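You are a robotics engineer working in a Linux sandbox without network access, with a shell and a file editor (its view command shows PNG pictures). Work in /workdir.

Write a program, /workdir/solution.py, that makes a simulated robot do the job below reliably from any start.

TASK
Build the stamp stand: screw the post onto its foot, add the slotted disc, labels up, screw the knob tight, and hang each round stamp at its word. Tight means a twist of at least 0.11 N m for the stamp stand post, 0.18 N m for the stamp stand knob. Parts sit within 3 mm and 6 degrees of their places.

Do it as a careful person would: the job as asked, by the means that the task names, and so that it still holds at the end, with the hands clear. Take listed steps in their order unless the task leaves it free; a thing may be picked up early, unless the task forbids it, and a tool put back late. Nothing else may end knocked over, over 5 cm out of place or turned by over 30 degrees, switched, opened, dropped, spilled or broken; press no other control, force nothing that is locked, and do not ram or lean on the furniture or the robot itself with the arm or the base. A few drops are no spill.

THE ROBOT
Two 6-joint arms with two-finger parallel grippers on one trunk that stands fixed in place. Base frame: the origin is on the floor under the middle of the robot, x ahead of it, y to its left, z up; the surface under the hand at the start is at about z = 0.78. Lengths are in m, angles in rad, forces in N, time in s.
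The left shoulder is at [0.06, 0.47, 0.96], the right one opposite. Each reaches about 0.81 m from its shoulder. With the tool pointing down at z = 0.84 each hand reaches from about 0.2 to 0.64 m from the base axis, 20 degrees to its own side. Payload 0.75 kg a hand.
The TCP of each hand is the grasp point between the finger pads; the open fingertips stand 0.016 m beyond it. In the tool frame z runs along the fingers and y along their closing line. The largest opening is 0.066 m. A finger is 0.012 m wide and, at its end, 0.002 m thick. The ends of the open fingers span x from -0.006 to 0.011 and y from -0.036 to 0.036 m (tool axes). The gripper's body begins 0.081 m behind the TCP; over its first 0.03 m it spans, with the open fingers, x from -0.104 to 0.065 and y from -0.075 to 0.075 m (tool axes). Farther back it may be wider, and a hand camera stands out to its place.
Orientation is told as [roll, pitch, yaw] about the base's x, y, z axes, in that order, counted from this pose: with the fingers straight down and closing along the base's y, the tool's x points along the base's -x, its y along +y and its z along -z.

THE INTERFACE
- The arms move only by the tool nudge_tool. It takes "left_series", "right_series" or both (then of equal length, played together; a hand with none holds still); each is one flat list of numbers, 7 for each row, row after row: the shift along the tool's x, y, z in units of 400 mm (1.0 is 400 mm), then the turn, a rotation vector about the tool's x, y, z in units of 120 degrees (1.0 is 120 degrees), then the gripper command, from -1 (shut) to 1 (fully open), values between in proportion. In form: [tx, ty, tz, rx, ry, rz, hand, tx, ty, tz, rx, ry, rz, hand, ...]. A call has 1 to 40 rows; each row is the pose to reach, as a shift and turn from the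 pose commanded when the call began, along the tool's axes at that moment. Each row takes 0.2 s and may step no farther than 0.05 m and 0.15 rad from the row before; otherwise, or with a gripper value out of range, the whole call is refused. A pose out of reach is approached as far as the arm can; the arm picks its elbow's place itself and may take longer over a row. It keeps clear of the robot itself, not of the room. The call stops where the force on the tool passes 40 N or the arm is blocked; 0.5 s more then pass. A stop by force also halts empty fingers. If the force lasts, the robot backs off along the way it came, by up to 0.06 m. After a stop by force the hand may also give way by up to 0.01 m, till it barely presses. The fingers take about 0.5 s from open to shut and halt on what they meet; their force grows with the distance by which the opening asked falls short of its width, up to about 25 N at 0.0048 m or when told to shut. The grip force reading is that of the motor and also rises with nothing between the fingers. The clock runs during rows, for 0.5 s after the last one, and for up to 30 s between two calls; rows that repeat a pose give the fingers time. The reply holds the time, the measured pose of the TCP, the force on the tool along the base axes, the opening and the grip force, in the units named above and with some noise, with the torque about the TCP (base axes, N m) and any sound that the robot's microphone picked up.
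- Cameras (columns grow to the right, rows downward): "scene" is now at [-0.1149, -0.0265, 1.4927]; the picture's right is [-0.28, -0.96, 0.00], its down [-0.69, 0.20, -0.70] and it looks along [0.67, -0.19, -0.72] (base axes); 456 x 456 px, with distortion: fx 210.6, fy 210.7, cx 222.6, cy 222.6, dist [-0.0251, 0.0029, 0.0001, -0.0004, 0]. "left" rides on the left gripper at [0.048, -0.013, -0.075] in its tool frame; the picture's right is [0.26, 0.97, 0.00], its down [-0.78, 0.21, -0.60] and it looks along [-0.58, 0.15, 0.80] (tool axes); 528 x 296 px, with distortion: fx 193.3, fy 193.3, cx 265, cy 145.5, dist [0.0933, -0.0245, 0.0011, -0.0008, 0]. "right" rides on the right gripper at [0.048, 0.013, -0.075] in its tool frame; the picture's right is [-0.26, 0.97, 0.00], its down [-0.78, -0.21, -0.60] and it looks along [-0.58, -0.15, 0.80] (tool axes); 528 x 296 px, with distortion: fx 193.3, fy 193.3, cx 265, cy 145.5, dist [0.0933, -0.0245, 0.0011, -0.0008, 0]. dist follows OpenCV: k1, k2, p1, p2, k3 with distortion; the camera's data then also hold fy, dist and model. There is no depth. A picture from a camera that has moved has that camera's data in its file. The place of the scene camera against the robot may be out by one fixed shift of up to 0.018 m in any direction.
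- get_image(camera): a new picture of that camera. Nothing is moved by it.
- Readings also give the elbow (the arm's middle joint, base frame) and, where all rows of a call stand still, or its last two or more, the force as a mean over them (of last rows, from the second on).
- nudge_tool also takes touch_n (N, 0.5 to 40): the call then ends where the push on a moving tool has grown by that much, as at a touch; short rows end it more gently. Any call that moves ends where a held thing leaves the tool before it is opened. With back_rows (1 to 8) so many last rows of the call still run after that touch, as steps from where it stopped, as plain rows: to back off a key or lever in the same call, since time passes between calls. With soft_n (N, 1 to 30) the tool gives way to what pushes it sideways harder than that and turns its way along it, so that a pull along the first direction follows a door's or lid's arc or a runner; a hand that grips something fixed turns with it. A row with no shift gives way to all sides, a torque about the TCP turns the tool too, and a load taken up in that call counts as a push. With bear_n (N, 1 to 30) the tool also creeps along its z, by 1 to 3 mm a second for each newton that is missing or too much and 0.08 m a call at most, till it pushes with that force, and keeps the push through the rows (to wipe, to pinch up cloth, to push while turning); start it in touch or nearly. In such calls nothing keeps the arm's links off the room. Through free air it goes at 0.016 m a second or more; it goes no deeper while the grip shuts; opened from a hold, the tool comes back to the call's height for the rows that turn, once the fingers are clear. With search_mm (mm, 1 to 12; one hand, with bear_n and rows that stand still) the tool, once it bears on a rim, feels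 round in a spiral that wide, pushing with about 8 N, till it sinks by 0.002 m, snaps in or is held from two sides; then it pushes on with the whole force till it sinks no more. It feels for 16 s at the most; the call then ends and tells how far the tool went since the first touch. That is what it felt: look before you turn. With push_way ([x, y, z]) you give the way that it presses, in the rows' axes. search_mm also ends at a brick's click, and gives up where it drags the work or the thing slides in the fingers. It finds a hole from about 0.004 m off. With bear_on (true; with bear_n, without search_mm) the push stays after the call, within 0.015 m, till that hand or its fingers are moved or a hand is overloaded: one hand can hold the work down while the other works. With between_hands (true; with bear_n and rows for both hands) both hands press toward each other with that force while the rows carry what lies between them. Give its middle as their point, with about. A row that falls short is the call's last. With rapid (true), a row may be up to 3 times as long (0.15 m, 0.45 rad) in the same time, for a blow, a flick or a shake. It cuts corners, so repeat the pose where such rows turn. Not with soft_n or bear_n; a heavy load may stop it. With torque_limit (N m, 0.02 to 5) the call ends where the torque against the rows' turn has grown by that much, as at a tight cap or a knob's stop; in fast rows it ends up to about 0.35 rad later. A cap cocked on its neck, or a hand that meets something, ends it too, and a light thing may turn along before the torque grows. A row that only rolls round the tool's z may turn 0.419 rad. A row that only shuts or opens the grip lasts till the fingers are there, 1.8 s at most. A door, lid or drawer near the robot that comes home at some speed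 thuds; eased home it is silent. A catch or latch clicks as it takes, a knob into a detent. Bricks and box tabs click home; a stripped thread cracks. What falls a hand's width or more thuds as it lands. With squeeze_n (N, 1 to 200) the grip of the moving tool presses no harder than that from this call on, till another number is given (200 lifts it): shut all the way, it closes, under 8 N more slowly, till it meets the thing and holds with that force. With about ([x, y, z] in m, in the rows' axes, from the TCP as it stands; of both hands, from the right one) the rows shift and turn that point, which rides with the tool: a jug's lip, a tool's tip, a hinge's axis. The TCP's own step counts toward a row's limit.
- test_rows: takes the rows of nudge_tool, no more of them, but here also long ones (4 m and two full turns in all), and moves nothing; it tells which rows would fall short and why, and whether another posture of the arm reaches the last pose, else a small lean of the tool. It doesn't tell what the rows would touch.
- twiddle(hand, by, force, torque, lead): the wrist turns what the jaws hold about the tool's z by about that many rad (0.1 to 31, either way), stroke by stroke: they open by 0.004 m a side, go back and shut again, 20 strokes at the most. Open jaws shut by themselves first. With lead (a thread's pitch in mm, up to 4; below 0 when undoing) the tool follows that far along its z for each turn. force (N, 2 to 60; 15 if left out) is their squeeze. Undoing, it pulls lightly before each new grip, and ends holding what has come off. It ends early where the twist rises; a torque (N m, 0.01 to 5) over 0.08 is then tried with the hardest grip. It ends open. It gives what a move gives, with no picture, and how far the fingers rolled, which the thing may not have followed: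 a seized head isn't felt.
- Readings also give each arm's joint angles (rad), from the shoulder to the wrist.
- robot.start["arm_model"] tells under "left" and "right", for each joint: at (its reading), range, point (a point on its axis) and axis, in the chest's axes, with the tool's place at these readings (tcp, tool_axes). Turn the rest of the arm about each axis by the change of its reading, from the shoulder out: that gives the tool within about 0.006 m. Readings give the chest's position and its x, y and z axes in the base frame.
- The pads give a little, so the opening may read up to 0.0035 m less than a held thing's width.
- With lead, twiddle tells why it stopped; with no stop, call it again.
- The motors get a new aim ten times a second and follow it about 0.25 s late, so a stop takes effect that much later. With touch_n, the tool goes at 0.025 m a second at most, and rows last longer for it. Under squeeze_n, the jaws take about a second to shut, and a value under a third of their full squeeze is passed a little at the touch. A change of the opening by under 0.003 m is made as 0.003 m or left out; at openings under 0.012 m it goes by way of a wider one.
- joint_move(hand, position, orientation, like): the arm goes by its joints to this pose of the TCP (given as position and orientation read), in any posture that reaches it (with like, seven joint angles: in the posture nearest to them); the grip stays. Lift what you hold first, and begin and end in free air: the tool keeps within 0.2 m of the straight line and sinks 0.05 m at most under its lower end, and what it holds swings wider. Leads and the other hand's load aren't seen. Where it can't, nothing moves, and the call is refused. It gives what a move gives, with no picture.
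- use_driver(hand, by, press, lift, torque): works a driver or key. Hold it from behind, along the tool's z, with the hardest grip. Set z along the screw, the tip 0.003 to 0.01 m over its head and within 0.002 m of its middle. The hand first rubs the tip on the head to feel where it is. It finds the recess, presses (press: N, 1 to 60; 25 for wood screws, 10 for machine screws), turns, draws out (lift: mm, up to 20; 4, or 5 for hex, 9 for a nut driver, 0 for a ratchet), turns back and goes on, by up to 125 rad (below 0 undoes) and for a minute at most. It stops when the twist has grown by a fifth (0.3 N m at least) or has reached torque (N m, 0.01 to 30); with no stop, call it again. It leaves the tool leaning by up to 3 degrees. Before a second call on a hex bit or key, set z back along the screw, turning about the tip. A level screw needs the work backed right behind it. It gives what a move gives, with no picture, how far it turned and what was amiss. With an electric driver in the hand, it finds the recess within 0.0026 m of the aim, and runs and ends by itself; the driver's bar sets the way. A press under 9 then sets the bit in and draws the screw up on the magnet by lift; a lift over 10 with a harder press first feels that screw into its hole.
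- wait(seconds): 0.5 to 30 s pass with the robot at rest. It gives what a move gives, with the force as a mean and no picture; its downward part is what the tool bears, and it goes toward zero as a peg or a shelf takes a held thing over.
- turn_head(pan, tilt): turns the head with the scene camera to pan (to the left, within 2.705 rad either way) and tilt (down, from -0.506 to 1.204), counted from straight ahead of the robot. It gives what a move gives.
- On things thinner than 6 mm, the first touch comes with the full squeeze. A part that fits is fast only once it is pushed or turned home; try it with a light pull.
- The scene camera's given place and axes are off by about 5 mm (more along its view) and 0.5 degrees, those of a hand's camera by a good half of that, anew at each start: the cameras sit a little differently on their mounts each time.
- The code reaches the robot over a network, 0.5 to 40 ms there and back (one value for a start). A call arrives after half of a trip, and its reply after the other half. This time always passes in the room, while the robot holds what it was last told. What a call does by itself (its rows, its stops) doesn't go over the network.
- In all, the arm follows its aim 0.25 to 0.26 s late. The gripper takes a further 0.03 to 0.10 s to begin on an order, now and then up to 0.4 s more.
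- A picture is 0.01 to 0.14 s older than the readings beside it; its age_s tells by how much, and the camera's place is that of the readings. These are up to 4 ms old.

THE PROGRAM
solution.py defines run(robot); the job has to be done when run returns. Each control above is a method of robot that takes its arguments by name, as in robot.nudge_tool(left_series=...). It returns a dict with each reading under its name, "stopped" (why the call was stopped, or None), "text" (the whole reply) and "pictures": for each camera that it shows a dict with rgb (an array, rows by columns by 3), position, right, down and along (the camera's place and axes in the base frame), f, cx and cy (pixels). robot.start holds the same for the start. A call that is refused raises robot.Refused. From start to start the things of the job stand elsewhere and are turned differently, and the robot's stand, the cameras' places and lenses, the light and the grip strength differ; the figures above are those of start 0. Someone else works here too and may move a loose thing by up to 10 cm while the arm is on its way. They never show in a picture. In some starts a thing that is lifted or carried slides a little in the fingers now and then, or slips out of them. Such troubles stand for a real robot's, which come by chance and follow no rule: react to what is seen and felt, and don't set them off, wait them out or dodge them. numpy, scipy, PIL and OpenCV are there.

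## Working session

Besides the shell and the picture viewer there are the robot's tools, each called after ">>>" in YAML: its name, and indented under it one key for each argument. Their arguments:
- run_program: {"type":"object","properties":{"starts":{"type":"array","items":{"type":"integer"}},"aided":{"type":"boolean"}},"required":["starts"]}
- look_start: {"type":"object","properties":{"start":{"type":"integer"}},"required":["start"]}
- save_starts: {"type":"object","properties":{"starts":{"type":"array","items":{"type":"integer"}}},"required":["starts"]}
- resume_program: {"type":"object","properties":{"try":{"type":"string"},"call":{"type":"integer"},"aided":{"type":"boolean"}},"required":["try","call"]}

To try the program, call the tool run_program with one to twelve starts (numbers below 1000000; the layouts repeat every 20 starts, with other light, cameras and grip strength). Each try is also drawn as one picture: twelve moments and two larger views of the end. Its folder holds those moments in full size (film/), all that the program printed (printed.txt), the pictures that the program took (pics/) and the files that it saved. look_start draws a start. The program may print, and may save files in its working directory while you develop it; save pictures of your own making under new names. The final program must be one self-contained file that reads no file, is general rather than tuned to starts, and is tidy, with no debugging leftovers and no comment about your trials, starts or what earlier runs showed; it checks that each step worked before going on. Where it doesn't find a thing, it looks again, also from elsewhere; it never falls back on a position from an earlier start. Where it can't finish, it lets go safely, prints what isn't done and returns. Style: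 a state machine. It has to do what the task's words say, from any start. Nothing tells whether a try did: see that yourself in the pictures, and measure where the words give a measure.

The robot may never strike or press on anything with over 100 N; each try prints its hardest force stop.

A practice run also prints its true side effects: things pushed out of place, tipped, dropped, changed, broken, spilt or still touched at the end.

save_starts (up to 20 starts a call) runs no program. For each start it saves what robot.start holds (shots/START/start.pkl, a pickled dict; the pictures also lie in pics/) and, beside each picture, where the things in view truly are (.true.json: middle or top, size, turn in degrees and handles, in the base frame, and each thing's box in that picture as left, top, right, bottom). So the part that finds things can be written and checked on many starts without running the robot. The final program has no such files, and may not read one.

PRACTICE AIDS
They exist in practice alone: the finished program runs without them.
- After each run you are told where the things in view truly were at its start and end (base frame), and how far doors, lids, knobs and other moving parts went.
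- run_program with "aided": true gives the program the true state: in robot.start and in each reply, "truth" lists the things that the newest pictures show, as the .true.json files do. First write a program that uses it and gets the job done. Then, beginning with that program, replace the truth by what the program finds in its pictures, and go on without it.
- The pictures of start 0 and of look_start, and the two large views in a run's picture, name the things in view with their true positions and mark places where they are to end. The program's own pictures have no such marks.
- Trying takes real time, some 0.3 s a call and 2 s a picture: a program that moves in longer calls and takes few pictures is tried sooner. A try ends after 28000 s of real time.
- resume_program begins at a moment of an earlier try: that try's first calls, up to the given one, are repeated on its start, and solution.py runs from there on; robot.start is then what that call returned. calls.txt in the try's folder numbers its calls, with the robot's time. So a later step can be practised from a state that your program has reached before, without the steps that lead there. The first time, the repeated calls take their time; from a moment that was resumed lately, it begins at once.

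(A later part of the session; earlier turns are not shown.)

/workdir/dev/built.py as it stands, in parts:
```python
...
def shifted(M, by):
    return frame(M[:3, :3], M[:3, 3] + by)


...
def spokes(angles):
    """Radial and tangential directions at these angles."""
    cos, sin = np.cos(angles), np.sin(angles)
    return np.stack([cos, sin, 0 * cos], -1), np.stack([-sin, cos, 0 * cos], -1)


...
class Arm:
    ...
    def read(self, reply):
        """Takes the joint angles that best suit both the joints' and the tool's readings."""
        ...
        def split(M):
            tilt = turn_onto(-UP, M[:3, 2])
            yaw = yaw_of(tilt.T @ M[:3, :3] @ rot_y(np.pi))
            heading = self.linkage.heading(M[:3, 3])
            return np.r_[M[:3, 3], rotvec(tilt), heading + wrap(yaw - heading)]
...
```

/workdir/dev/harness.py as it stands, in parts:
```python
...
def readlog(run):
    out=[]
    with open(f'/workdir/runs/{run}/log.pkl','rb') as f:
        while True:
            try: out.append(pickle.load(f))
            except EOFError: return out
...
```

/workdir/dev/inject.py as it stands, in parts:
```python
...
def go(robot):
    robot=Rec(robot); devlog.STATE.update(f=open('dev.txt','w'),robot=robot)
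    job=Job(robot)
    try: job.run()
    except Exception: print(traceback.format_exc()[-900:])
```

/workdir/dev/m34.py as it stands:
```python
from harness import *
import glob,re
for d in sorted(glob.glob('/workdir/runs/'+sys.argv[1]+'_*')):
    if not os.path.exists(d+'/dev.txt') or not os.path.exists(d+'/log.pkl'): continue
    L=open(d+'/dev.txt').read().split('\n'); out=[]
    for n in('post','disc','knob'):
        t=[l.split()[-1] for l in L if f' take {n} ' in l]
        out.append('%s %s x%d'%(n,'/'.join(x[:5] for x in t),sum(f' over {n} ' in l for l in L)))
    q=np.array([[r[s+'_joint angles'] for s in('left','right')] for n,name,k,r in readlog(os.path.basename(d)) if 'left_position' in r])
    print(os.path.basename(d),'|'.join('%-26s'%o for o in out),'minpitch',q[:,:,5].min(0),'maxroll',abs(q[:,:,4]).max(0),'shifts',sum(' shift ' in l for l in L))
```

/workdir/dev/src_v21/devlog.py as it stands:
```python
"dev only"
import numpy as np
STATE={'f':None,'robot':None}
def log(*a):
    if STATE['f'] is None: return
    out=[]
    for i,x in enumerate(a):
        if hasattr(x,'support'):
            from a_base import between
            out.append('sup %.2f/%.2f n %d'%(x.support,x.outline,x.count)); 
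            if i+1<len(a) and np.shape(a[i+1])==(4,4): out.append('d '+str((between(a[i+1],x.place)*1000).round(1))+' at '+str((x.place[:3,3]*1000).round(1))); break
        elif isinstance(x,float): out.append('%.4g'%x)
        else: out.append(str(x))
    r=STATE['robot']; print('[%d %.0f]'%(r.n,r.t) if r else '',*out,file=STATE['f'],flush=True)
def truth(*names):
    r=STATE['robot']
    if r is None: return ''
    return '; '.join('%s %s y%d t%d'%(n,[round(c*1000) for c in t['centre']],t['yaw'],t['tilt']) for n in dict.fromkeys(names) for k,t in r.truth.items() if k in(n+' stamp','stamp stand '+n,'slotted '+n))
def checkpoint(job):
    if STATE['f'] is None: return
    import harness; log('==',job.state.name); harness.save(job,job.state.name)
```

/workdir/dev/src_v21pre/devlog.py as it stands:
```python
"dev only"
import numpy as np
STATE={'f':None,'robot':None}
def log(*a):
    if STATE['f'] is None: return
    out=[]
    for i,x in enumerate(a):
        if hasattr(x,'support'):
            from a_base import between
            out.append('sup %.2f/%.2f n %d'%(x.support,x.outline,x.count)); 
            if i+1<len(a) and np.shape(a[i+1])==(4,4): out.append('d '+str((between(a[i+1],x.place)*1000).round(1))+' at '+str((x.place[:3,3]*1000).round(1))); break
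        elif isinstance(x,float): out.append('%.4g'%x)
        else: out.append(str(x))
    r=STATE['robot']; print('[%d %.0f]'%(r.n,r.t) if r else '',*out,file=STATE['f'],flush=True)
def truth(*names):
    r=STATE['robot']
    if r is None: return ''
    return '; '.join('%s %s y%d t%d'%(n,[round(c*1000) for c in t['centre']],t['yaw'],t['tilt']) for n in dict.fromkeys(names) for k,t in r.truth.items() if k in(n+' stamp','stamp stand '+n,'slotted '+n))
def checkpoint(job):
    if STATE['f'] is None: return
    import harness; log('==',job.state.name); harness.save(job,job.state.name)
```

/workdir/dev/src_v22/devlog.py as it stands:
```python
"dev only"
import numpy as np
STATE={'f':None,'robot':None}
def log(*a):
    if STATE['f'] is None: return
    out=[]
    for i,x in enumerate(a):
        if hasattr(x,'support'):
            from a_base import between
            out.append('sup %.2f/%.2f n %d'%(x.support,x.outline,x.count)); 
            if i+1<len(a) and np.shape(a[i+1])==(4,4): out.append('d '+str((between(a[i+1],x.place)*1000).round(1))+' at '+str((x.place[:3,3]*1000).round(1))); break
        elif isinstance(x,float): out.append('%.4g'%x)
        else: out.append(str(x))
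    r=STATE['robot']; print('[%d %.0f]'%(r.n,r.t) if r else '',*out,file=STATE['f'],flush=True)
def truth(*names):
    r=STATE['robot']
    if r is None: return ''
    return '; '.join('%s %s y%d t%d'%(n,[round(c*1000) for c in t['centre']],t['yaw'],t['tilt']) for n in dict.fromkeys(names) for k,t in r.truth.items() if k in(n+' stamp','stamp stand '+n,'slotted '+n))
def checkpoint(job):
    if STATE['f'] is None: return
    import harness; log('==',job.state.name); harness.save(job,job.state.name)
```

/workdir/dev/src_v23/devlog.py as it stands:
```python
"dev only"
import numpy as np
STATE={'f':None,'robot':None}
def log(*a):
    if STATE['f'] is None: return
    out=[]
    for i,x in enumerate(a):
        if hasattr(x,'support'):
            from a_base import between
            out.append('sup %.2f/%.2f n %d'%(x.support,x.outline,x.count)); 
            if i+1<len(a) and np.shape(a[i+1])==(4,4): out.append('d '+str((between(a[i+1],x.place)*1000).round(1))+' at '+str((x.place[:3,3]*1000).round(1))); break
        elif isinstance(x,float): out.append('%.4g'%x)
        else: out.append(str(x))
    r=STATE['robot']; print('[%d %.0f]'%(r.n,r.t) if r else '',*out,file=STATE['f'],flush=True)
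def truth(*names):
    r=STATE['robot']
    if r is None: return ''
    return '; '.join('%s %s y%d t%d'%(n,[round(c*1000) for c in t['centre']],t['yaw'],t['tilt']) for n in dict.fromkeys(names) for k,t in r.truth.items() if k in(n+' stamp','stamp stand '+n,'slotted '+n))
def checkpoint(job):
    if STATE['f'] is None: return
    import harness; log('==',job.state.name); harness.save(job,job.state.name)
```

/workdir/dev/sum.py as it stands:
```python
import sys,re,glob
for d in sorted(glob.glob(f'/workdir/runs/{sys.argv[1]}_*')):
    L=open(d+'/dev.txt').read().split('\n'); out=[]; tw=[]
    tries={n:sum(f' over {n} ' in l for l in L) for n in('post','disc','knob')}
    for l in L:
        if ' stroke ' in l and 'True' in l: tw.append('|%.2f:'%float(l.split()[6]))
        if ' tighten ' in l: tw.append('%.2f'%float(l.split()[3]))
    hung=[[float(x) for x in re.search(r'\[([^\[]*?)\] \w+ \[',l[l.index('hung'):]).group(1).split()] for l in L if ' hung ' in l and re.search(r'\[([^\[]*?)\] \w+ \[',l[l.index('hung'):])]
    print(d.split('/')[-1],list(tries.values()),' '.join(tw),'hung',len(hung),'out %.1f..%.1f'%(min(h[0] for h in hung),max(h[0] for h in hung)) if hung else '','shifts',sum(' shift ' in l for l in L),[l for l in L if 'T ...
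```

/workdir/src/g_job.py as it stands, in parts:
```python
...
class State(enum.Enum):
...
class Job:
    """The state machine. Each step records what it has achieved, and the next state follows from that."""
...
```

```bash
cd /workdir/dev; python3 m34.py 030; python3 sum.py 030 | cut -c1-200; cat > m36.py <<'EOF'
from harness import *
import glob
for d in sorted(glob.glob('/workdir/runs/029_*')):
    L=open(d+'/dev.txt').read().split('\n')
    free=[float(l.split()[6]) for l in L if ' stroke ' in l and 'False' in l]
    t=[l for l in L if ' tighten ' in l]
    kn=[(l.split()[3][:4],l.split(' y')[1].split()[0]) for l in t if ' knob ' in l]
    po=[(l.split()[3][:4],l.split(' y')[1].split()[0]) for l in t if ' post ' in l]
    print(d[-3:],'free %.3f+-%.3f n%d'%(np.mean(free),np.std(free),len(free)),'post',po[-3:],'knob',kn)
EOF
python3 m36.py; grep "stroke\|tighten" ../runs/029_start257/dev.txt | cut -c1-170
```

```text
030_start223 post 22 x1                |disc 0 x1                 |knob None x1               minpitch [0.89 0.63] maxroll [0.35 0.41] shifts 2
030_start225 post 42 x1                |disc 0 x1                 |knob 0 x1                  minpitch [1.09 0.54] maxroll [0.35 0.28] shifts 3
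030_start232 post 0 x1                 |disc 0 x1                 |knob None x1               minpitch [0.91 0.58] maxroll [0.35 0.4 ] shifts 1
030_start245 post 42 x1                |disc 0 x1                 |knob 0 x1                  minpitch [1.1  0.55] maxroll [0.35 0.26] shifts 3
030_start250 post 32 x1                |disc 0 x1                 |knob 12 x1                 minpitch [1.33 0.66] maxroll [0.34 0.31] shifts 1
030_start256 post None x1              |disc 0 x1                 |knob 22 x1                 minpitch [0.79 0.59] maxroll [0.35 0.52] shifts 3
030_start223 [1, 1, 1] |-0.11: 0.10 0.13 0.20 0.19 |-0.04: 0.20 0.28 0.35 hung 10 out -1.6..0.0 shifts 2 []
030_start225 [1, 1, 1] |-0.13: 0.23 0.20 |-0.01: 0.12 0.19 0.05 0.10 0.19 0.11 0.22 0.32 hung 10 out -1.3..-0.1 shifts 3 []
030_start232 [1, 1, 1] |-0.16: 0.15 0.24 |-0.17: 0.27 0.25 hung 10 out -1.9..-0.3 shifts 1 []
030_start245 [1, 1, 1] |-0.17: 0.26 |-0.24: 0.21 0.22 0.31 hung 10 out -1.8..0.1 shifts 3 []
030_start250 [1, 1, 1] |-0.17: 0.20 0.29 |-0.20: 0.19 0.21 0.26 0.37 hung 10 out -1.6..0.2 shifts 1 []
030_start256 [1, 1, 1] |-0.22: 0.21 0.18 |-0.10: 0.11 0.21 0.24 0.30 hung 10 out -1.4..0.1 shifts 3 []
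232 free 0.045+-0.028 n11 post [('0.15', '-94'), ('0.2', '-94'), ('0.21', '-95')] knob [('0.07', '44'), ('0.14', '43'), ('0.23', '41'), ('0.21', '39'), ('0.25', '37'), ('0.21', '34'), ('0.32', '31')]
240 free 0.045+-0.032 n11 post [('0.12', '-99'), ('0.23', '-99'), ('0.15', '-101')] knob [('0.17', '77'), ('0.24', '74'), ('0.28', '71')]
241 free 0.045+-0.025 n11 post [('0.14', '-141'), ('0.21', '-141')] knob [('0.12', '52'), ('0.11', '50'), ('0.17', '48'), ('0.19', '44'), ('0.33', '42')]
243 free 0.027+-0.032 n10 post [('0.14', '-128'), ('0.22', '-131')] knob [('0.20', '-148'), ('0.21', '-151'), ('0.25', '-155'), ('0.36', '-158')]
245 free 0.060+-0.028 n10 post [('0.17', '-134'), ('0.19', '-136')] knob [('0.20', '86'), ('0.24', '83'), ('0.21', '80'), ('0.21', '76'), ('0.27', '74'), ('0.36', '71')]
247 free 0.024+-0.024 n10 post [('0.20', '-86'), ('0.22', '-89')] knob [('0.20', '155'), ('0.20', '152'), ('0.49', '150')]
250 free 0.041+-0.038 n11 post [('0.20', '-81'), ('0.21', '-84')] knob [('0.19', '71'), ('0.23', '68'), ('0.23', '65'), ('0.39', '62')]
251 free 0.048+-0.025 n11 post [('0.19', '-112'), ('0.22', '-115')] knob [('0.11', '-83'), ('0.16', '-86'), ('0.22', '-89'), ('0.24', '-92'), ('0.20', '-96'), ('0.26', '-99'), ('0.33', '-102')]
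256 free 0.036+-0.022 n10 post [('0.19', '-114'), ('0.22', '-117')] knob [('0.21', '-136'), ('0.20', '-139'), ('0.32', '-141')]
257 free 0.028+-0.046 n10 post [('0.16', '-103'), ('0.15', '-103'), ('0.22', '-103')] knob [('0.18', '-149'), ('0.22', '-152'), ('0.33', '-155')]
258 free 0.032+-0.028 n10 post [('0.07', '-82'), ('0.17', '-82'), ('0.19', '-83')] knob [('0.06', '50'), ('0.17', '48'), ('0.17', '45'), ('0.26', '42'), ('0.26', '40')]
259 free 0.024+-0.024 n10 post [('0.17', '-108'), ('0.17', '-111'), ('0.19', '-113')] knob [('0.17', '-155'), ('0.19', '-158'), ('0.20', '-162'), ('0.37', '-164')]
[101 184] stroke 0.41 False 2.69 -0.04 [1.1, 1.0, 7.3] post [361, -183, 864] y-34 t0; foot [361, -183, 797] y-164 t0; disc [340, -482, 790] y-13 t0
[110 197] stroke 0.41 False 2.679 0.02 [0.9, 1.2, 9.7] post [361, -183, 863] y18 t0; foot [361, -183, 797] y-164 t0; disc [340, -482, 790] y-13 t0
[119 209] stroke 0.41 False 2.69 0.02 [0.8, 0.9, 9.9] post [361, -183, 862] y68 t0; foot [361, -183, 797] y-164 t0; disc [340, -482, 790] y-13 t0
[132 227] stroke 0.41 False 2.688 -0.04 [0.5, -0.6, 10.0] post [361, -182, 861] y118 t0; foot [360, -183, 797] y-164 t0; disc [340, -482, 790] y-13 t0
[140 241] stroke 0.2 True 1.037 -0.23 [0.8, 1.0, -0.2] post [360, -182, 860] y-97 t0; foot [360, -182, 797] y-164 t0; disc [340, -482, 790] y-13 t0
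[153 254] tighten 0.1533 post [360, -183, 860] y-97 t0; foot [360, -183, 797] y-164 t0; disc [340, -482, 790] y-13 t0
[156 257] tighten 0.1467 post [360, -183, 860] y-99 t0; foot [360, -183, 797] y-164 t0; disc [340, -482, 790] y-13 t0
[159 260] tighten 0.1133 post [360, -183, 860] y-101 t0; foot [360, -183, 797] y-164 t0; disc [340, -482, 790] y-13 t0
[162 262] tighten 0.1933 post [360, -183, 860] y-103 t0; foot [360, -183, 797] y-164 t0; disc [340, -482, 790] y-13 t0
[165 265] tighten 0.1333 post [360, -183, 860] y-103 t0; foot [360, -183, 797] y-164 t0; disc [340, -482, 790] y-13 t0
[168 268] tighten 0.1133 post [360, -183, 860] y-103 t0; foot [360, -183, 797] y-164 t0; disc [340, -482, 790] y-13 t0
[171 271] tighten 0.09667 post [360, -183, 860] y-103 t0; foot [360, -183, 797] y-164 t0; disc [340, -482, 790] y-13 t0
[174 273] tighten 0.15 post [360, -183, 860] y-103 t0; foot [360, -183, 797] y-164 t0; disc [340, -482, 790] y-13 t0
[177 276] tighten 0.1533 post [360, -183, 860] y-103 t0; foot [360, -183, 797] y-164 t0; disc [340, -482, 790] y-13 t0
[180 279] tighten 0.1667 post [360, -183, 860] y-103 t0; foot [360, -183, 797] y-164 t0; disc [340, -482, 790] y-13 t0
[183 282] tighten 0.1267 post [360, -183, 860] y-103 t0; foot [360, -183, 797] y-164 t0; disc [340, -482, 790] y-13 t0
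[186 284] tighten 0.1633 post [360, -183, 860] y-103 t0; foot [360, -183, 797] y-164 t0; disc [340, -482, 790] y-13 t0
[189 287] tighten 0.1567 post [360, -183, 860] y-103 t0; foot [360, -183, 797] y-164 t0; disc [340, -482, 790] y-13 t0
[192 290] tighten 0.2233 post [360, -183, 860] y-103 t0; foot [360, -183, 797] y-164 t0; disc [340, -482, 790] y-13 t0
[274 416] stroke 0.41 False 2.679 0.06 [-0.6, -1.6, 8.8] knob [360, -183, 923] y-94 t0; foot [360, -183, 797] y-164 t0; disc [360, -183, 897] y21 t0
[282 428] stroke 0.41 False 2.684 0.03 [-1.8, -0.9, 10.4] knob [360, -182, 921] y-43 t0; foot [360, -182, 797] y-164 t0; disc [360, -183, 897] y21 t0
[293 442] stroke 0.41 False 2.688 0.07 [0.3, -0.2, 6.7] knob [360, -183, 920] y8 t0; foot [360, -182, 797] y-164 t0; disc [360, -183, 897] y21 t0
[303 456] stroke 0.41 False 2.691 0.02 [0.2, -2.3, 9.8] knob [360, -182, 919] y57 t0; foot [360, -182, 797] y-164 t0; disc [359, -183, 897] y21 t0
[314 470] stroke 0.41 False 2.683 0.12 [-0.6, -1.3, 8.4] knob [360, -182, 918] y108 t0; foot [359, -182, 797] y-164 t0; disc [359, -183, 897] y21 t0
[322 481] stroke 0.41 False 2.688 0.02 [-1.7, -2.7, 10.2] knob [360, -182, 917] y158 t0; foot [359, -182, 797] y-164 t0; disc [359, -183, 897] y21 t0
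[331 498] stroke 0.2 True 2.676 -0.18 [0.9, 0.7, 0.5] knob [360, -182, 916] y-147 t0; foot [359, -182, 797] y-164 t0; disc [359, -183, 897] y21 t0
[343 510] tighten 0.18 knob [359, -182, 916] y-149 t0; foot [360, -182, 797] y-164 t0; disc [359, -183, 897] y21 t0
[346 513] tighten 0.22 knob [360, -182, 916] y-152 t0; foot [360, -182, 797] y-164 t0; disc [359, -183, 897] y21 t0
[349 515] tighten 0.3333 knob [360, -182, 916] y-155 t0; foot [360, -182, 797] y-164 t0; disc [359, -183, 897] y21 t0
```

```bash
cd /workdir/dev; cat > m37.py <<'EOF'
from harness import *
import glob
for d in sorted(glob.glob('/workdir/runs/029_*')):
    L=readlog(os.path.basename(d)); back=[]; fwd=[]; still=[]
    for n,name,k,r in L[1:]:
        if name=='nudge_tool' and 'right_series' in k:
            s=np.array(k['right_series']).reshape(-1,7)
            if abs(s[-1,5])>1 or len(s)>8 and abs(s[:,:5]).max()<1e-6:
                if abs(s[:,:5]).max()<1e-6:
                    (back if s[0,5]<0 else fwd).append((r['right_moment'][2],s[0,6],bool(r['stopped'])))
    b=np.array([x[0] for x in back]); f=np.array([x[0] for x in fwd if not x[2]])
    print(d[-3:],'back %.3f+-%.3f n%d'%(b.mean(),b.std(),len(b)),'fwd %.3f+-%.3f n%d'%(f.mean(),f.std(),len(f)))
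EOF
python3 m37.py
cat > m38.py <<'EOF'
import glob,numpy as np
for d in sorted(glob.glob('/workdir/runs/02[689]_*')+glob.glob('/workdir/runs/030_*')):
    L=open(d+'/dev.txt').read().split('\n')
    t=[l for l in L if ' tighten ' in l]
    kn=[(float(l.split()[3]),int(l.split(' y')[1].split()[0]),int(l.split(' y')[2].split()[0]),int(l.split(' y')[3].split()[0])) for l in t if ' knob ' in l]
    w=lambda a:(a+180)%360-180
    print(d[-12:],' '.join('%.2f(%d,%d,%d)'%(k[0],w(kn[0][1]-k[1]),w(kn[0][3]-k[3]),w(kn[0][2]-k[2])) for k in kn))
EOF
python3 m38.py
```

```text
232 back -0.022+-0.015 n12 fwd 0.045+-0.028 n11
240 back -0.002+-0.018 n12 fwd 0.045+-0.032 n11
241 back -0.009+-0.023 n12 fwd 0.045+-0.025 n11
243 back -0.003+-0.023 n12 fwd 0.027+-0.032 n10
245 back 0.000+-0.034 n12 fwd 0.060+-0.028 n10
247 back 0.007+-0.023 n11 fwd 0.024+-0.024 n10
250 back -0.017+-0.028 n12 fwd 0.041+-0.038 n11
251 back 0.001+-0.024 n12 fwd 0.048+-0.025 n11
256 back 0.001+-0.027 n11 fwd 0.036+-0.022 n10
257 back -0.013+-0.023 n12 fwd 0.028+-0.046 n10
258 back -0.003+-0.024 n12 fwd 0.032+-0.028 n10
259 back -0.018+-0.025 n12 fwd 0.024+-0.024 n10
026_start110 0.19(0,0,0) 0.10(0,0,0) 0.07(0,0,0) -0.02(0,-1,0) 0.06(0,0,0) 0.11(1,0,1) 0.20(4,2,1) 0.18(7,5,1) 0.20(10,7,1) 0.33(13,7,1)
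026_start111 0.20(0,0,0) 0.21(3,0,0) 0.22(6,2,0) 0.24(10,6,0) 0.22(13,8,0) 0.30(16,8,0)
026_start116 0.28(0,0,0) 0.32(3,0,0)
026_start200 0.21(0,0,0) 0.22(3,3,0) 0.20(6,6,0) 0.39(8,6,0)
026_start218 0.19(0,0,0) 0.19(3,3,0) 0.36(5,4,0)
/026_start61 0.18(0,0,0) 0.22(3,3,0) 0.32(6,6,0)
028_start222 0.19(0,0,0) 0.19(4,3,0) 0.25(7,4,0) 0.33(9,4,0)
028_start223 0.19(0,0,0) 0.23(3,3,0) 0.39(6,3,0)
028_start224 0.21(0,0,0) 0.25(3,3,0) 0.34(6,5,0)
028_start225 0.15(0,0,0) 0.22(3,0,0) 0.24(6,2,0) 0.20(7,2,0) 0.16(7,2,0) 0.08(7,2,0) 0.13(7,2,0) 0.11(7,2,0) 0.29(9,2,0) 0.36(12,2,0)
028_start226 0.16(0,0,0) 0.26(3,0,0) 0.38(6,0,0)
028_start227 0.19(0,0,0) 0.20(4,3,0) 0.34(4,3,0)
028_start228 0.21(0,0,0) 0.22(3,2,0) 0.28(6,3,0) 0.27(7,3,0)
028_start229 0.18(0,0,0) 0.19(2,1,0) 0.15(3,1,0) 0.16(3,1,0) 0.19(3,1,0) 0.24(4,2,0) 0.30(7,2,0)
028_start232 0.12(0,0,0) -0.03(0,0,0) 0.16(0,0,0) 0.23(2,0,0) 0.23(5,1,0) 0.33(6,1,0)
028_start233 0.03(0,0,0) 0.10(3,0,0) 0.17(6,0,0) 0.23(9,2,0) 0.15(10,3,0) 0.19(10,3,0) 0.09(10,3,0) -0.06(10,3,0) 0.02(10,3,0) 0.06(10,3,0) 0.17(12,4,0) 0.22(15,7,0) 0.29(17,7,0)
028_start234 0.25(0,0,0) 0.26(4,4,0)
028_start235 0.23(0,0,0) 0.37(3,0,0)
029_start232 0.07(0,0,0) 0.14(1,0,0) 0.23(3,0,0) 0.21(5,1,0) 0.26(7,4,0) 0.21(10,7,0) 0.32(13,7,0)
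029_start240 0.17(0,0,0) 0.25(3,0,0) 0.28(6,0,0)
029_start241 0.13(0,0,0) 0.12(2,1,0) 0.17(4,4,0) 0.19(8,7,0) 0.33(10,7,0)
029_start243 0.20(0,0,0) 0.21(3,3,0) 0.25(7,3,0) 0.37(10,3,0)
029_start245 0.20(0,0,0) 0.25(3,2,0) 0.22(6,5,0) 0.22(10,8,0) 0.28(12,9,0) 0.36(15,9,0)
029_start247 0.21(0,0,0) 0.20(3,4,0) 0.49(5,4,0)
029_start250 0.19(0,0,0) 0.23(3,2,0) 0.23(6,6,0) 0.40(9,8,0)
029_start251 0.11(0,0,0) 0.16(3,0,0) 0.22(6,0,0) 0.24(9,3,0) 0.21(13,6,0) 0.26(16,8,0) 0.34(19,8,0)
029_start256 0.21(0,0,0) 0.21(3,2,0) 0.32(5,3,0)
029_start257 0.18(0,0,0) 0.22(3,0,0) 0.33(6,0,0)
029_start258 0.07(0,0,0) 0.17(2,1,0) 0.17(5,4,0) 0.26(8,6,0) 0.26(10,6,0)
029_start259 0.18(0,0,0) 0.20(3,3,0) 0.21(7,6,0) 0.37(9,7,0)
030_start223 0.20(0,0,0) 0.28(3,1,0) 0.35(6,1,0)
030_start225 0.12(0,0,0) 0.19(2,0,0) 0.05(2,0,0) 0.10(2,0,0) 0.19(3,0,0) 0.11(4,0,0) 0.22(6,0,0) 0.32(9,1,0)
030_start232 0.27(0,0,0) 0.25(3,4,0)
030_start245 0.21(0,0,0) 0.22(4,3,0) 0.31(7,7,0)
030_start250 0.19(0,0,0) 0.21(3,3,0) 0.26(6,6,0) 0.37(9,8,0)
030_start256 0.11(0,0,0) 0.21(3,0,0) 0.24(6,1,0) 0.30(9,1,0)
```

```bash
cd /workdir/dev; cat > ../solution.py <<'EOF'
import sys; sys.path.insert(0,'/workdir/dev')
from inject import *
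def run(robot):
    seat,place=Job.seat,Job.place; B={}; rng=np.random.default_rng(int(abs(robot.start['pictures']['scene']['position'][0])*1e5))
    def biased(job,name,raised=0.0): return shifted(seat(job,name,raised),B.get(name,0*UP))
    def placing(job,name):
        B[name]=spokes(rng.uniform(0,7))[0]*(0.0025 if name=='disc' else 0.0015); devlog.log('BIAS',name,B[name]*1000)
        try: place(job,name)
        finally: B.clear()
    Job.seat,Job.place=biased,placing
    nxt=Job.next_state
    Job.next_state=lambda job: State.END if 'knob' in job.mounted else nxt(job)
    go(robot)
EOF
```

```text
(no output)
```

>>> run_program:
  starts: [245,250,232]
  aided: true

```text
start 245: the program ran to its end; ended at 674 s after 442 calls; force stops 0; side effects: none; picture: runs/031_start245/film.png
truly, at the start (base frame, m): stamp stand foot middle [0.421, -0.241, 0.797], turned -1.0 degrees; slotted disc middle [0.409, -0.58, 0.79], turned 38.0 degrees; void stamp middle [0.518, -0.182, 0.814], turned -55.0 degrees; rush stamp middle [0.515, -0.273, 0.814], turned -75.0 degrees; due stamp middle [0.415, 0.035, 0.814], turned -86.0 degrees; posted stamp middle [0.314, -0.3, 0.814], turned -73.0 degrees; sent stamp middle [0.408, -0.11, 0.814], turned -177.0 degrees; copy stamp middle [0.512, -0.356, 0.814], turned -85.0 degrees; audit stamp middle [0.306, -0.06, 0.814], turned -138.0 degrees; draft stamp middle [0.399, -0.38, 0.814], turned -87.0 degrees; final stamp middle [0.317, -0.194, 0.814], turned 87.0 degrees; credit stamp middle [0.417, -0.058, 0.814], turned 170.0 degrees; stamp stand post middle [0.517, 0.068, 0.838], turned -94.0 degrees; stamp stand knob middle [0.307, 0.05, 0.789], turned 116.0 degrees; postal scale tare key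 middle [0.552, 0.455, 0.81], slid to -0.0 (shut 0.0, open 0.002); postal scale middle [0.63, 0.51, 0.799], turned -90.0 degrees
truly, at the end (base frame, m): stamp stand foot middle [0.421, -0.241, 0.797], turned -1.0 degrees; slotted disc middle [0.42, -0.241, 0.897], turned 99.0 degrees; void stamp middle [0.483, -0.116, 0.814], turned -109.0 degrees; rush stamp middle [0.469, -0.371, 0.814], turned -129.0 degrees; due stamp middle [0.415, 0.035, 0.814], turned -86.0 degrees; posted stamp middle [0.314, -0.3, 0.814], turned -73.0 degrees; sent stamp middle [0.408, -0.11, 0.814], turned -177.0 degrees; copy stamp middle [0.512, -0.356, 0.814], turned -85.0 degrees; audit stamp middle [0.306, -0.06, 0.814], turned -138.0 degrees; draft stamp middle [0.399, -0.38, 0.814], turned -87.0 degrees; final stamp middle [0.317, -0.194, 0.814], turned 87.0 degrees; credit stamp middle [0.417, -0.058, 0.814], turned 170.0 degrees; stamp stand post middle [0.421, -0.241, 0.86], turned -143.0 degrees; stamp stand knob middle [0.421, -0.241, 0.924], turned 84.0 degrees; rubber stamp middle [0.59, -0.31, 0.817], turned -94.0 degrees; badge slot punch lever middle [0.669, -0.19, 0.893], turned to -0.0 degrees (shut 0.0, open 50.0)
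truly, parts that move: postal scale tare key slides from 0 (shut) to 2 (open) mm: -0 at the start, -0 to -0 on the way, -0 at the end; seal embosser lever turns from 0 (shut) to 50 (open) degrees: -0 at the start, -0 to -0 on the way, -0 at the end; badge slot punch lever turns from 0 (shut) to 50 (open) degrees: -0 at the start, -0 to -0 on the way, -0 at the end
PLACE_DISC: the disc does not go onto the stud
PLACE_DISC: the right hand has not arrived: stopped in row 5 (right hand): the held thing left the tool; the commanded pose is now the measured one
Not done: the void stamp is not in its place; the rush stamp is not in its place; the due stamp is not in its place; the posted stamp is not in its place; the sent stamp is not in its place; the copy stamp is not in its place; the audit stamp is not in its place; the draft stamp is not in its place; the final stamp is not in its place; the credit stamp is not in its place; the knob is not tight.

start 250: the program ran to its end; ended at 365 s after 244 calls; force stops 0; side effects: none; picture: runs/031_start250/film.png
truly, at the start (base frame, m): stamp stand foot middle [0.358, -0.237, 0.797], turned 121.0 degrees; slotted disc middle [0.348, -0.519, 0.79], turned 48.0 degrees; void stamp middle [0.343, -0.079, 0.814], turned -139.0 degrees; rush stamp middle [0.379, -0.35, 0.814], turned -100.0 degrees; due stamp middle [0.437, -0.028, 0.814], turned -98.0 degrees; posted stamp middle [0.271, -0.353, 0.814], turned 117.0 degrees; sent stamp middle [0.466, -0.143, 0.814], turned -79.0 degrees; copy stamp middle [0.467, -0.322, 0.814], turned -102.0 degrees; audit stamp middle [0.287, -0.005, 0.814], turned -103.0 degrees; draft stamp middle [0.25, -0.267, 0.814], turned -89.0 degrees; final stamp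 middle [0.27, -0.066, 0.814], turned 137.0 degrees; credit stamp middle [0.401, -0.081, 0.814], turned -1.0 degrees; stamp stand post middle [0.457, 0.087, 0.838], turned -72.0 degrees; stamp stand knob middle [0.321, 0.093, 0.789], turned -108.0 degrees; rubber stamp middle [0.54, -0.39, 0.817], turned -90.0 degrees; rubber stamp middle [0.54, -0.31, 0.817], turned -94.0 degrees
truly, at the end (base frame, m): stamp stand foot middle [0.357, -0.237, 0.797], turned 122.0 degrees; slotted disc middle [0.357, -0.237, 0.897], turned 105.0 degrees; void stamp middle [0.343, -0.079, 0.814], turned -139.0 degrees; rush stamp middle [0.379, -0.35, 0.814], turned -100.0 degrees; due stamp middle [0.437, -0.028, 0.814], turned -98.0 degrees; posted stamp middle [0.271, -0.353, 0.814], turned 117.0 degrees; sent stamp middle [0.466, -0.143, 0.814], turned -79.0 degrees; copy stamp middle [0.467, -0.322, 0.814], turned -102.0 degrees; audit stamp middle [0.287, -0.005, 0.814], turned -103.0 degrees; draft stamp middle [0.25, -0.267, 0.814], turned -89.0 degrees; final stamp middle [0.27, -0.066, 0.814], turned 137.0 degrees; credit stamp middle [0.401, -0.081, 0.814], turned -1.0 degrees; stamp stand post middle [0.357, -0.237, 0.86], turned -85.0 degrees; stamp stand knob middle [0.357, -0.237, 0.924], turned 74.0 degrees; rubber stamp middle [0.54, -0.31, 0.817], turned -94.0 degrees; badge slot punch lever middle [0.619, -0.19, 0.893], turned to -0.0 degrees (shut 0.0, open 50.0)
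truly, parts that move: seal embosser lever turns from 0 (shut) to 50 (open) degrees: -0 at the start, -0 to -0 on the way, -0 at the end; badge slot punch lever turns from 0 (shut) to 50 (open) degrees: -0 at the start, -0 to -0 on the way, -0 at the end
Not done: the void stamp is not in its place; the rush stamp is not in its place; the due stamp is not in its place; the posted stamp is not in its place; the sent stamp is not in its place; the copy stamp is not in its place; the audit stamp is not in its place; the draft stamp is not in its place; the final stamp is not in its place; the credit stamp is not in its place; the knob is not tight.

start 232: the program ran to its end; ended at 777 s after 522 calls; force stops 0; side effects: none; picture: runs/031_start232/film.png
truly, at the start (base frame, m): stamp stand foot middle [0.366, -0.201, 0.797], turned 107.0 degrees; slotted disc middle [0.363, -0.493, 0.79], turned -138.0 degrees; void stamp middle [0.401, -0.077, 0.814], turned 22.0 degrees; rush stamp middle [0.388, -0.323, 0.814], turned -73.0 degrees; due stamp middle [0.43, 0.07, 0.814], turned -51.0 degrees; posted stamp middle [0.284, -0.326, 0.814], turned -89.0 degrees; sent stamp middle [0.42, -0.023, 0.814], turned -84.0 degrees; copy stamp middle [0.454, -0.34, 0.814], turned -102.0 degrees; audit stamp middle [0.303, 0.082, 0.814], turned -27.0 degrees; draft stamp middle [0.329, -0.323, 0.814], turned -84.0 degrees; final stamp middle [0.251, -0.033, 0.814], turned -99.0 degrees; credit stamp middle [0.3, -0.024, 0.814], turned 13.0 degrees; stamp stand post middle [0.358, -0.019, 0.838], turned -91.0 degrees; stamp stand knob middle [0.43, 0.193, 0.789], turned -11.0 degrees; seal embosser lever middle [0.609, 0.01, 0.899], turned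 to -0.0 degrees (shut 0.0, open 50.0); rubber stamp middle [0.54, -0.34, 0.817], turned -90.0 degrees
truly, at the end (base frame, m): stamp stand foot middle [0.366, -0.201, 0.797], turned 108.0 degrees; slotted disc middle [0.365, -0.202, 0.897], turned -71.0 degrees; void stamp middle [0.401, -0.077, 0.814], turned 22.0 degrees; rush stamp middle [0.388, -0.323, 0.814], turned -73.0 degrees; due stamp middle [0.43, 0.07, 0.814], turned -51.0 degrees; posted stamp middle [0.284, -0.326, 0.814], turned -89.0 degrees; sent stamp middle [0.42, -0.023, 0.814], turned -84.0 degrees; copy stamp middle [0.454, -0.34, 0.814], turned -102.0 degrees; audit stamp middle [0.303, 0.082, 0.814], turned -27.0 degrees; draft stamp middle [0.329, -0.323, 0.814], turned -84.0 degrees; final stamp middle [0.251, -0.033, 0.814], turned -99.0 degrees; credit stamp middle [0.3, -0.024, 0.814], turned 13.0 degrees; stamp stand knob middle [0.366, -0.201, 0.924], turned 61.0 degrees; rubber stamp middle [0.54, -0.26, 0.817], turned -94.0 degrees; badge slot punch lever middle [0.619, -0.14, 0.893], turned to -0.0 degrees (shut 0.0, open 50.0); rubber stamp middle [0.54, -0.34, 0.817], turned -90.0 degrees
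truly, parts that move: seal embosser lever turns from 0 (shut) to 50 (open) degrees: -0 at the start, -0 to -0 on the way, -0 at the end; badge slot punch lever turns from 0 (shut) to 50 (open) degrees: -0 at the start, -0 to -0 on the way, -0 at the end
PLACE_DISC: the disc does not go onto the stud
PLACE_DISC: the disc does not go onto the stud
RECOVER: the disc is not where it was
PLACE_DISC: the disc does not go onto the stud
Not done: the void stamp is not in its place; the rush stamp is not in its place; the due stamp is not in its place; the posted stamp is not in its place; the sent stamp is not in its place; the copy stamp is not in its place; the audit stamp is not in its place; the draft stamp is not in its place; the final stamp is not in its place; the credit stamp is not in its place; the knob is not tight.
```

```bash
cd /workdir/dev; for r in 245 250 232; do echo == $r; grep "BIAS\|short\|next aim\|TROUBLE" ../runs/031_start$r/dev.txt | sed 's/ \[-\?[0-9.]*, -\?[0-9.]*, -\?[0-9.]*\] / /; s/ y-\?[0-9]* / /g' | cut -c1-130 | head -62; done
```

```text
== 245
[46 76] BIAS post [ 0.28 -1.47  0.  ]
[82 164] short 3.38 [-0.05 -0.6   3.35] post [420, -243, 872] t0; foot [421, -241, 797] t0
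[82 164] next aim [0.02 0.99 0.  ]
[94 178] short 2.9 [0.58 1.86 2.28] post [421, -240, 871] t0; foot [421, -241, 797] t0
[94 178] next aim [-0.72  0.15  0.  ]
[103 189] short 1.996 [0.69 1.04 1.86] post [421, -242, 871] t1; foot [421, -241, 797] t0
[105 191] short 2.822 [0.42 1.33 2.23] post [421, -241, 865] t0; foot [421, -241, 797] t0
[215 344] BIAS disc [-0.7 -2.4 -0. ]
[237 373] short 4.763 [-0.1   0.34  4.75] disc [420, -243, 928] t0; post [421, -241, 860] t0
[237 373] next aim [ 0.29 -0.89  0.  ]
[243 379] short 4.813 [ 0.54 -0.64  4.85] disc [421, -244, 928] t0; post [421, -241, 860] t0
[243 379] next aim [-1.1 -0.6  0. ]
[258 396] short 4.664 [-0.01 -0.    4.66] disc [420, -243, 928] t0; post [421, -241, 860] t0
[258 396] next aim [-1.69 -0.74  0.  ]
[273 414] short 4.475 [-0.46 -1.41  4.6 ] disc [420, -245, 928] t0; post [421, -241, 860] t0
[273 414] next aim [-1.74  0.77  0.  ]
[279 420] short 3.199 [-0.44  1.1   4.15] disc [419, -242, 928] t5; post [421, -241, 860] t0
[279 420] next aim [0.73 0.62 0.  ]
[285 427] short 4.77 [0.56 0.45 4.73] disc [421, -243, 928] t0; post [421, -241, 860] t0
[285 427] next aim [-1.43 -0.18  0.  ]
[300 444] short 4.717 [-0.4   0.59  4.73] disc [420, -242, 928] t0; post [421, -241, 860] t0
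[300 444] next aim [-1.91 -0.81  0.  ]
[300 444] TROUBLE the disc does not go onto the stud
[337 520] BIAS disc [-1.34 -2.11 -0.  ]
[345 532] TROUBLE the right hand has not arrived: stopped in row 5 (right hand): the held thing left the tool; the commanded pose 
[369 589] BIAS disc [-0.45  2.46 -0.  ]
[382 608] short 5.191 [0.08 0.25 5.18] disc [421, -239, 928] t0; post [421, -241, 860] t0
[382 608] next aim [-0.28 -0.85  0.  ]
[388 613] short -1.787 [-0.17 -1.71 -1.79] disc [421, -240, 921] t1; post [421, -241, 860] t0
[390 615] short 5.609 [-0.   -1.67  5.64] disc [421, -240, 897] t0; post [421, -241, 860] t0
[394 619] BIAS knob [-1.08 -1.04 -0.  ]
[412 643] short 3.138 [ 0.21 -0.22  3.63] knob [419, -242, 927] t0; disc [420, -241, 897] t0
[412 643] next aim [-0.58  0.59  0.  ]
[418 649] short 3.351 [-1.26 -0.58  3.38] knob [418, -242, 927] t0; disc [420, -241, 897] t0
[418 649] next aim [0.27 1.47 0.  ]
[430 663] short 3.251 [-0.37  1.    3.7 ] knob [419, -241, 927] t0; disc [420, -241, 897] t0
[430 663] next aim [1.26 0.68 0.  ]
[436 669] short 0.05265 [1.21 0.66 0.53] knob [421, -241, 924] t0; disc [420, -241, 897] t0
[438 670] short 4.398 [1.15 0.71 4.66] knob [421, -241, 924] t0; disc [420, -241, 897] t0
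== 250
[46 72] BIAS post [1.26 0.81 0.  ]
[81 158] short -0.3189 [-0.44 -0.72 -0.34] post [358, -237, 868] t0; foot [358, -237, 797] t0
[83 159] short 3.712 [-1.04 -0.57  3.39] post [358, -237, 865] t0; foot [358, -237, 797] t0
[156 259] BIAS disc [2.48 0.3  0.  ]
[169 277] short 3.601 [ 0.73 -0.16  4.23] disc [360, -238, 928] t0; post [357, -237, 860] t0
[169 277] next aim [-0.79  0.31  0.  ]
[175 283] short 4.252 [-0.12  0.28  4.27] disc [359, -237, 928] t0; post [357, -237, 860] t0
[175 283] next aim [-1.02 -0.74  0.  ]
[181 288] short 0.5235 [-2.03 -0.03  0.53] disc [357, -238, 924] t0; post [357, -237, 860] t0
[183 291] short 4.653 [-1.22  0.09  4.71] disc [358, -237, 897] t0; post [357, -237, 860] t0
[187 294] BIAS knob [ 1.34 -0.67  0.  ]
[205 327] short 3.176 [-0.21 -0.07  3.15] knob [358, -238, 927] t0; disc [358, -237, 897] t0
[205 327] next aim [0.84 0.28 0.  ]
[211 333] short 3.292 [-0.12  0.24  3.38] knob [359, -238, 927] t0; disc [358, -237, 897] t0
[211 333] next aim [ 1.38 -0.49  0.  ]
[217 339] short 3.329 [ 1.61 -0.59  3.52] knob [360, -239, 927] t0; disc [358, -237, 897] t0
[217 339] next aim [-0.34 -1.21  0.  ]
[226 348] short 3.539 [-0.34 -0.96  3.4 ] knob [358, -239, 927] t0; disc [358, -237, 897] t0
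[226 348] next aim [0.75 0.9  0.  ]
[232 354] short 3.607 [0.72 0.8  3.61] knob [360, -238, 927] t0; disc [358, -237, 897] t0
[232 354] next aim [-1.24  0.79  0.  ]
[238 360] short -0.08045 [-1.63  1.18 -0.1 ] knob [357, -237, 924] t0; disc [357, -238, 897] t0
[240 361] short 3.768 [-1.25  1.35  3.83] knob [357, -237, 924] t0; disc [358, -237, 897] t0
== 232
[46 72] BIAS post [ 1.41 -0.52  0.  ]
[60 123] short 0.6721 [-0.51  0.27  0.27] post [366, -201, 868] t0; foot [366, -201, 797] t0
[62 125] short 3.915 [-1.17  0.51  3.95] post [366, -201, 865] t0; foot [366, -201, 797] t0
[150 238] BIAS disc [ 0.19 -2.49  0.  ]
[166 260] short 3.7 [ 0.39 -0.15  4.65] disc [366, -204, 928] t0; post [366, -201, 860] t0
[166 260] next aim [-0.9   0.31  0.  ]
[178 274] short 4.58 [0.34 1.12 4.65] disc [366, -203, 928] t0; post [366, -201, 860] t0
[178 274] next aim [-1.25 -0.57  0.  ]
[184 279] short 4.153 [-0.55  0.22  4.65] disc [365, -204, 928] t0; post [366, -201, 860] t0
[184 279] next aim [-0.78 -1.32  0.  ]
[190 285] short 4.292 [-0.56 -1.31  4.82] disc [365, -205, 928] t0; post [366, -201, 860] t0
[190 285] next aim [ 1.16 -0.5   0.  ]
[196 290] short 4.713 [ 1.28 -1.28  4.76] disc [367, -205, 928] t0; post [366, -201, 860] t0
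[196 290] next aim [-1.55  0.31  0.  ]
[202 296] short 4.844 [-1.23  0.56  4.82] disc [364, -203, 928] t1; post [366, -201, 860] t0
[202 296] next aim [1.37 0.15 0.  ]
[208 301] short 4.807 [2.25 0.89 4.79] disc [368, -203, 928] t0; post [366, -201, 860] t0
[208 301] next aim [ 0.9 -0.3  0. ]
[208 301] TROUBLE the disc does not go onto the stud
[245 379] BIAS disc [ 2.09 -1.37  0.  ]
[263 403] short 3.893 [ 0.54 -0.4   4.61] disc [368, -203, 928] t0; post [366, -201, 860] t0
[263 403] next aim [-0.71  0.41  0.  ]
[272 412] short 4.113 [0.31 1.24 4.55] disc [368, -202, 928] t1; post [366, -201, 860] t0
[272 412] next aim [-1.16 -0.33  0.  ]
[278 418] short 3.698 [-1.04 -0.76  4.58] disc [366, -204, 928] t1; post [366, -201, 860] t0
[278 418] next aim [-0.8   0.67  0.  ]
[284 423] short 4.351 [-0.47  0.44  4.34] disc [367, -202, 928] t1; post [366, -201, 860] t0
[284 423] next aim [1.12 0.34 0.  ]
[290 429] short 4.397 [2.33 0.96 4.37] disc [369, -202, 928] t1; post [366, -201, 860] t0
[290 429] next aim [-0.24 -1.5   0.  ]
[296 434] short 4.396 [ 0.12 -1.26  4.38] disc [367, -204, 928] t0; post [366, -201, 860] t0
[296 434] next aim [1.11 0.16 0.  ]
[302 440] short 4.456 [1.53 0.78 4.42] disc [369, -202, 928] t0; post [366, -201, 860] t0
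[302 440] next aim [-1.67  0.25  0.  ]
[302 440] TROUBLE the disc does not go onto the stud
[317 460] TROUBLE the disc is not where it was
[340 518] BIAS disc [0.06 2.5  0.  ]
[356 539] short 4.248 [0.36 0.37 4.53] disc [366, -198, 928] t3; post [366, -201, 860] t0
[356 539] next aim [-0.64 -0.65  0.  ]
[362 545] short 4.092 [ 0.32 -0.36  4.72] disc [366, -199, 928] t2; post [366, -201, 860] t0
[362 545] next aim [-1.39 -0.11  0.  ]
[368 551] short 3.611 [-0.45  0.41  4.51] disc [365, -198, 928] t1; post [366, -201, 860] t0
[368 551] next aim [-1.13 -1.21  0.  ]
[377 560] short 4.523 [0.12 0.07 4.62] disc [365, -199, 928] t1; post [366, -201, 860] t0
[377 560] next aim [-1.5  -1.51  0.  ]
[383 566] short 4.655 [-0.07 -0.77  4.64] disc [365, -199, 928] t0; post [366, -201, 860] t0
[383 566] next aim [-2.07 -0.55  0.  ]
[389 571] short 4.611 [-0.5   1.36  4.65] disc [364, -197, 928] t0; post [366, -201, 860] t0
[389 571] next aim [-2.13 -1.26  0.  ]
[395 577] short 4.798 [-1.03  0.04  4.86] disc [364, -198, 928] t1; post [366, -201, 860] t0
[395 577] next aim [ 1.31 -0.52  0.  ]
[395 577] TROUBLE the disc does not go onto the stud
[432 654] BIAS disc [ 2.49 -0.24  0.  ]
[449 677] short -1.706 [-1.69 -0.78 -1.67] disc [366, -202, 921] t0; post [366, -201, 860] t0
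[451 680] short 5.296 [-1.76 -0.31  5.39] disc [366, -202, 897] t0; post [366, -201, 860] t0
[455 683] BIAS knob [-1.05 -1.07 -0.  ]
[498 751] short 2.266 [1.17 1.29 2.25] knob [366, -201, 925] t1; disc [366, -202, 897] t0
[498 751] next aim [-0.47 -0.77  0.  ]
[507 761] short 4.666 [-0.55 -1.24  4.89] knob [364, -204, 927] t1; disc [366, -202, 897] t0
[507 761] next aim [-0.22  0.44  0.  ]
[516 772] short 1.157 [-0.28  0.82  2.61] knob [365, -201, 924] t0; disc [365, -202, 897] t0
[518 773] short 6.385 [-0.43  0.88  6.78] knob [366, -201, 924] t0; disc [366, -202, 897] t0
```

```bash
cd /workdir/dev; cat > m39.py <<'EOF'
import numpy as np
rng=np.random.default_rng(0)
G=np.mgrid[-12:13,-12:13].reshape(2,-1).T*.25
def ring(m,last):
    a=[0,2,4,1,3,5,0,2,4,1][len(m)-1]*np.pi/3; return 1.4*np.array([np.cos(a),np.sin(a)])
def bayes(s0,grow,s1,g,p=.9):
    def f(m,last):
        o=np.exp(-(G**2).sum(1)/(s0+grow*len(m))**2)
        for x in m: o=o*(1-p*np.exp(-((G-x)**2).sum(1)/s1**2))
        return G[o.argmax()]-g*np.clip(m[-1]-last,-2,2)
    return f
def sim(f,sb,fixed,sp,sr,R,K,N=1500):
    n=[]
    for _ in range(N):
        a=rng.uniform(0,7); b=rng.normal(0,sb,2)+fixed*np.array([np.cos(a),np.sin(a)]); p=rng.normal(0,sp,2); off=np.zeros(2); m=[]
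        for k in range(K):
            x=off+p+rng.normal(0,sr,2)
            if np.linalg.norm(x-b)<R: break
            m.append(x+rng.normal(0,.3,2))
            if k<K-1: off=f(m,off)
        else: k=K
        n.append(k)
    n=np.array(n); return '%.1f/%.2f'%(n[n>0].mean(),(n==K).mean())
A=((1.3,0,1.2,.4),(1.0,.2,1.2,.3),(1.0,.3,1.2,.3),(.8,.3,1.3,.25),(.8,.4,1.3,.25))
print(A)
for K in(7,10):
  for par in((.4,0,.35,.45,1.15),(.4,1.5,.35,.45,1.15),(.4,0,.5,.65,1.25),(.4,1.5,.5,.65,1.25),(.4,2.5,.5,.65,1.25)):
    print(K,par,'ring',sim(ring,*par,K),*['| '+sim(bayes(*a),*par,K) for a in A])
EOF
python3 m39.py; sed -n '/\[337 /,/\[369 /p' ../runs/031_start245/dev.txt | cut -c1-200 | head -24; sed -n '/\[302 440\] TROUBLE/,/\[317 460\] TROUBLE/p' ../runs/031_start232/dev.txt | cut -c1-200
```

```text
((1.3, 0, 1.2, 0.4), (1.0, 0.2, 1.2, 0.3), (1.0, 0.3, 1.2, 0.3), (0.8, 0.3, 1.3, 0.25), (0.8, 0.4, 1.3, 0.25))
7 (0.4, 0, 0.35, 0.45, 1.15) ring 3.1/0.02 | 1.5/0.00 | 1.5/0.00 | 1.5/0.00 | 1.4/0.00 | 1.5/0.00
7 (0.4, 1.5, 0.35, 0.45, 1.15) ring 3.6/0.14 | 3.7/0.16 | 3.5/0.13 | 3.5/0.12 | 3.5/0.13 | 3.5/0.13
7 (0.4, 0, 0.5, 0.65, 1.25) ring 3.0/0.03 | 1.6/0.00 | 1.5/0.00 | 1.7/0.01 | 1.7/0.01 | 1.6/0.01
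7 (0.4, 1.5, 0.5, 0.65, 1.25) ring 3.7/0.17 | 3.3/0.11 | 3.3/0.11 | 3.3/0.10 | 3.3/0.11 | 3.2/0.10
7 (0.4, 2.5, 0.5, 0.65, 1.25) ring 5.2/0.52 | 5.8/0.61 | 5.6/0.54 | 5.5/0.51 | 5.6/0.53 | 5.4/0.49
10 (0.4, 0, 0.35, 0.45, 1.15) ring 3.1/0.01 | 1.4/0.00 | 1.5/0.00 | 1.5/0.00 | 1.5/0.00 | 1.4/0.00
10 (0.4, 1.5, 0.35, 0.45, 1.15) ring 4.0/0.09 | 3.8/0.06 | 3.8/0.06 | 3.6/0.06 | 3.8/0.07 | 4.0/0.10
10 (0.4, 0, 0.5, 0.65, 1.25) ring 3.1/0.01 | 1.6/0.00 | 1.6/0.00 | 1.6/0.00 | 1.6/0.00 | 1.7/0.01
10 (0.4, 1.5, 0.5, 0.65, 1.25) ring 4.2/0.10 | 3.5/0.05 | 3.5/0.04 | 3.5/0.04 | 3.6/0.05 | 3.5/0.05
10 (0.4, 2.5, 0.5, 0.65, 1.25) ring 6.7/0.43 | 7.3/0.45 | 6.9/0.32 | 6.6/0.28 | 6.6/0.27 | 6.6/0.30
[337 520] locate post sup 0.81/0.84 n 77 d [  0.7  -1.    0.3  -4.5 -12.5   0. ] at [ 421.  -244.3  802.1]
[337 520] BIAS disc [-1.34 -2.11 -0.  ]
[337 520] take disc 0 0
[339 524] locate disc sup 0.99/0.99 n 142 d [ 0.9 -0.7 -1.3  1.1 -7.5 -0.5] at [ 410.7 -583.6  778.7]
[341 527] locate disc sup 0.96/0.99 n 116 d [-0.2 -0.1 -0.   2.8 -5.3 -0.2] at [ 410.5 -583.7  778.7]
[341 527] grip disc [-0.77  0.12 -0.53  1.53 -1.32 -0.86] disc [413, -581, 790] y50 t0
[344 530] held disc sup 0.96/0.99 n 106 d [-0.   0.  -0.   2.2 -5.5  0.3] at [ 408.8 -583.5  815.3]
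[345 532] arrival 393.4
[345 532] TROUBLE the right hand has not arrived: stopped in row 5 (right hand): the held thing left the tool; the commanded pose is now the measured one
[345 532] == RECOVER
[349 537] == SEARCH
[358 556] stand by knob 0 False knob [307, 50, 789] y116 t0
[358 556] stand by disc 0 False disc [413, -583, 790] y49 t0
[358 556] stand by foot 0.7272266 [ 0.42 -0.24  0.78] foot [421, -241, 797] y-1 t0
[358 556] == SEARCH
[367 584] on stand disc 0 disc [413, -583, 790] y49 t0
[367 584] refind disc 0.75039285 [[ 0.    0.    1.  ]
 [ 0.41 -0.59  0.78]] disc [413, -583, 790] y49 t0
[367 584] decoy False 0.28619283
[367 584] == PLACE_DISC
[369 589] locate post sup 0.77/0.80 n 76 d [ 0.6 -1.  -0.8 -3.4 -8.4  0. ] at [ 420.9 -244.1  801.3]
[302 440] TROUBLE the disc does not go onto the stud
[302 440] == RECOVER
[309 451] held disc sup 0.99/1.00 n 101 d [-0.   0.   0.  -0.5  0.1  0.3] at [ 369.6 -493.9  822.4]
[311 454] down 3 -0.2793
[312 455] down 6 2.449
[313 457] down 9 4.679
[317 460] locate disc sup 0.42/0.49 n 129 d [  2.8   0.6   1.9   4.3 -21.2   2.8] at [ 371.1 -493.5  782. ]
[317 460] TROUBLE the disc is not where it was
```

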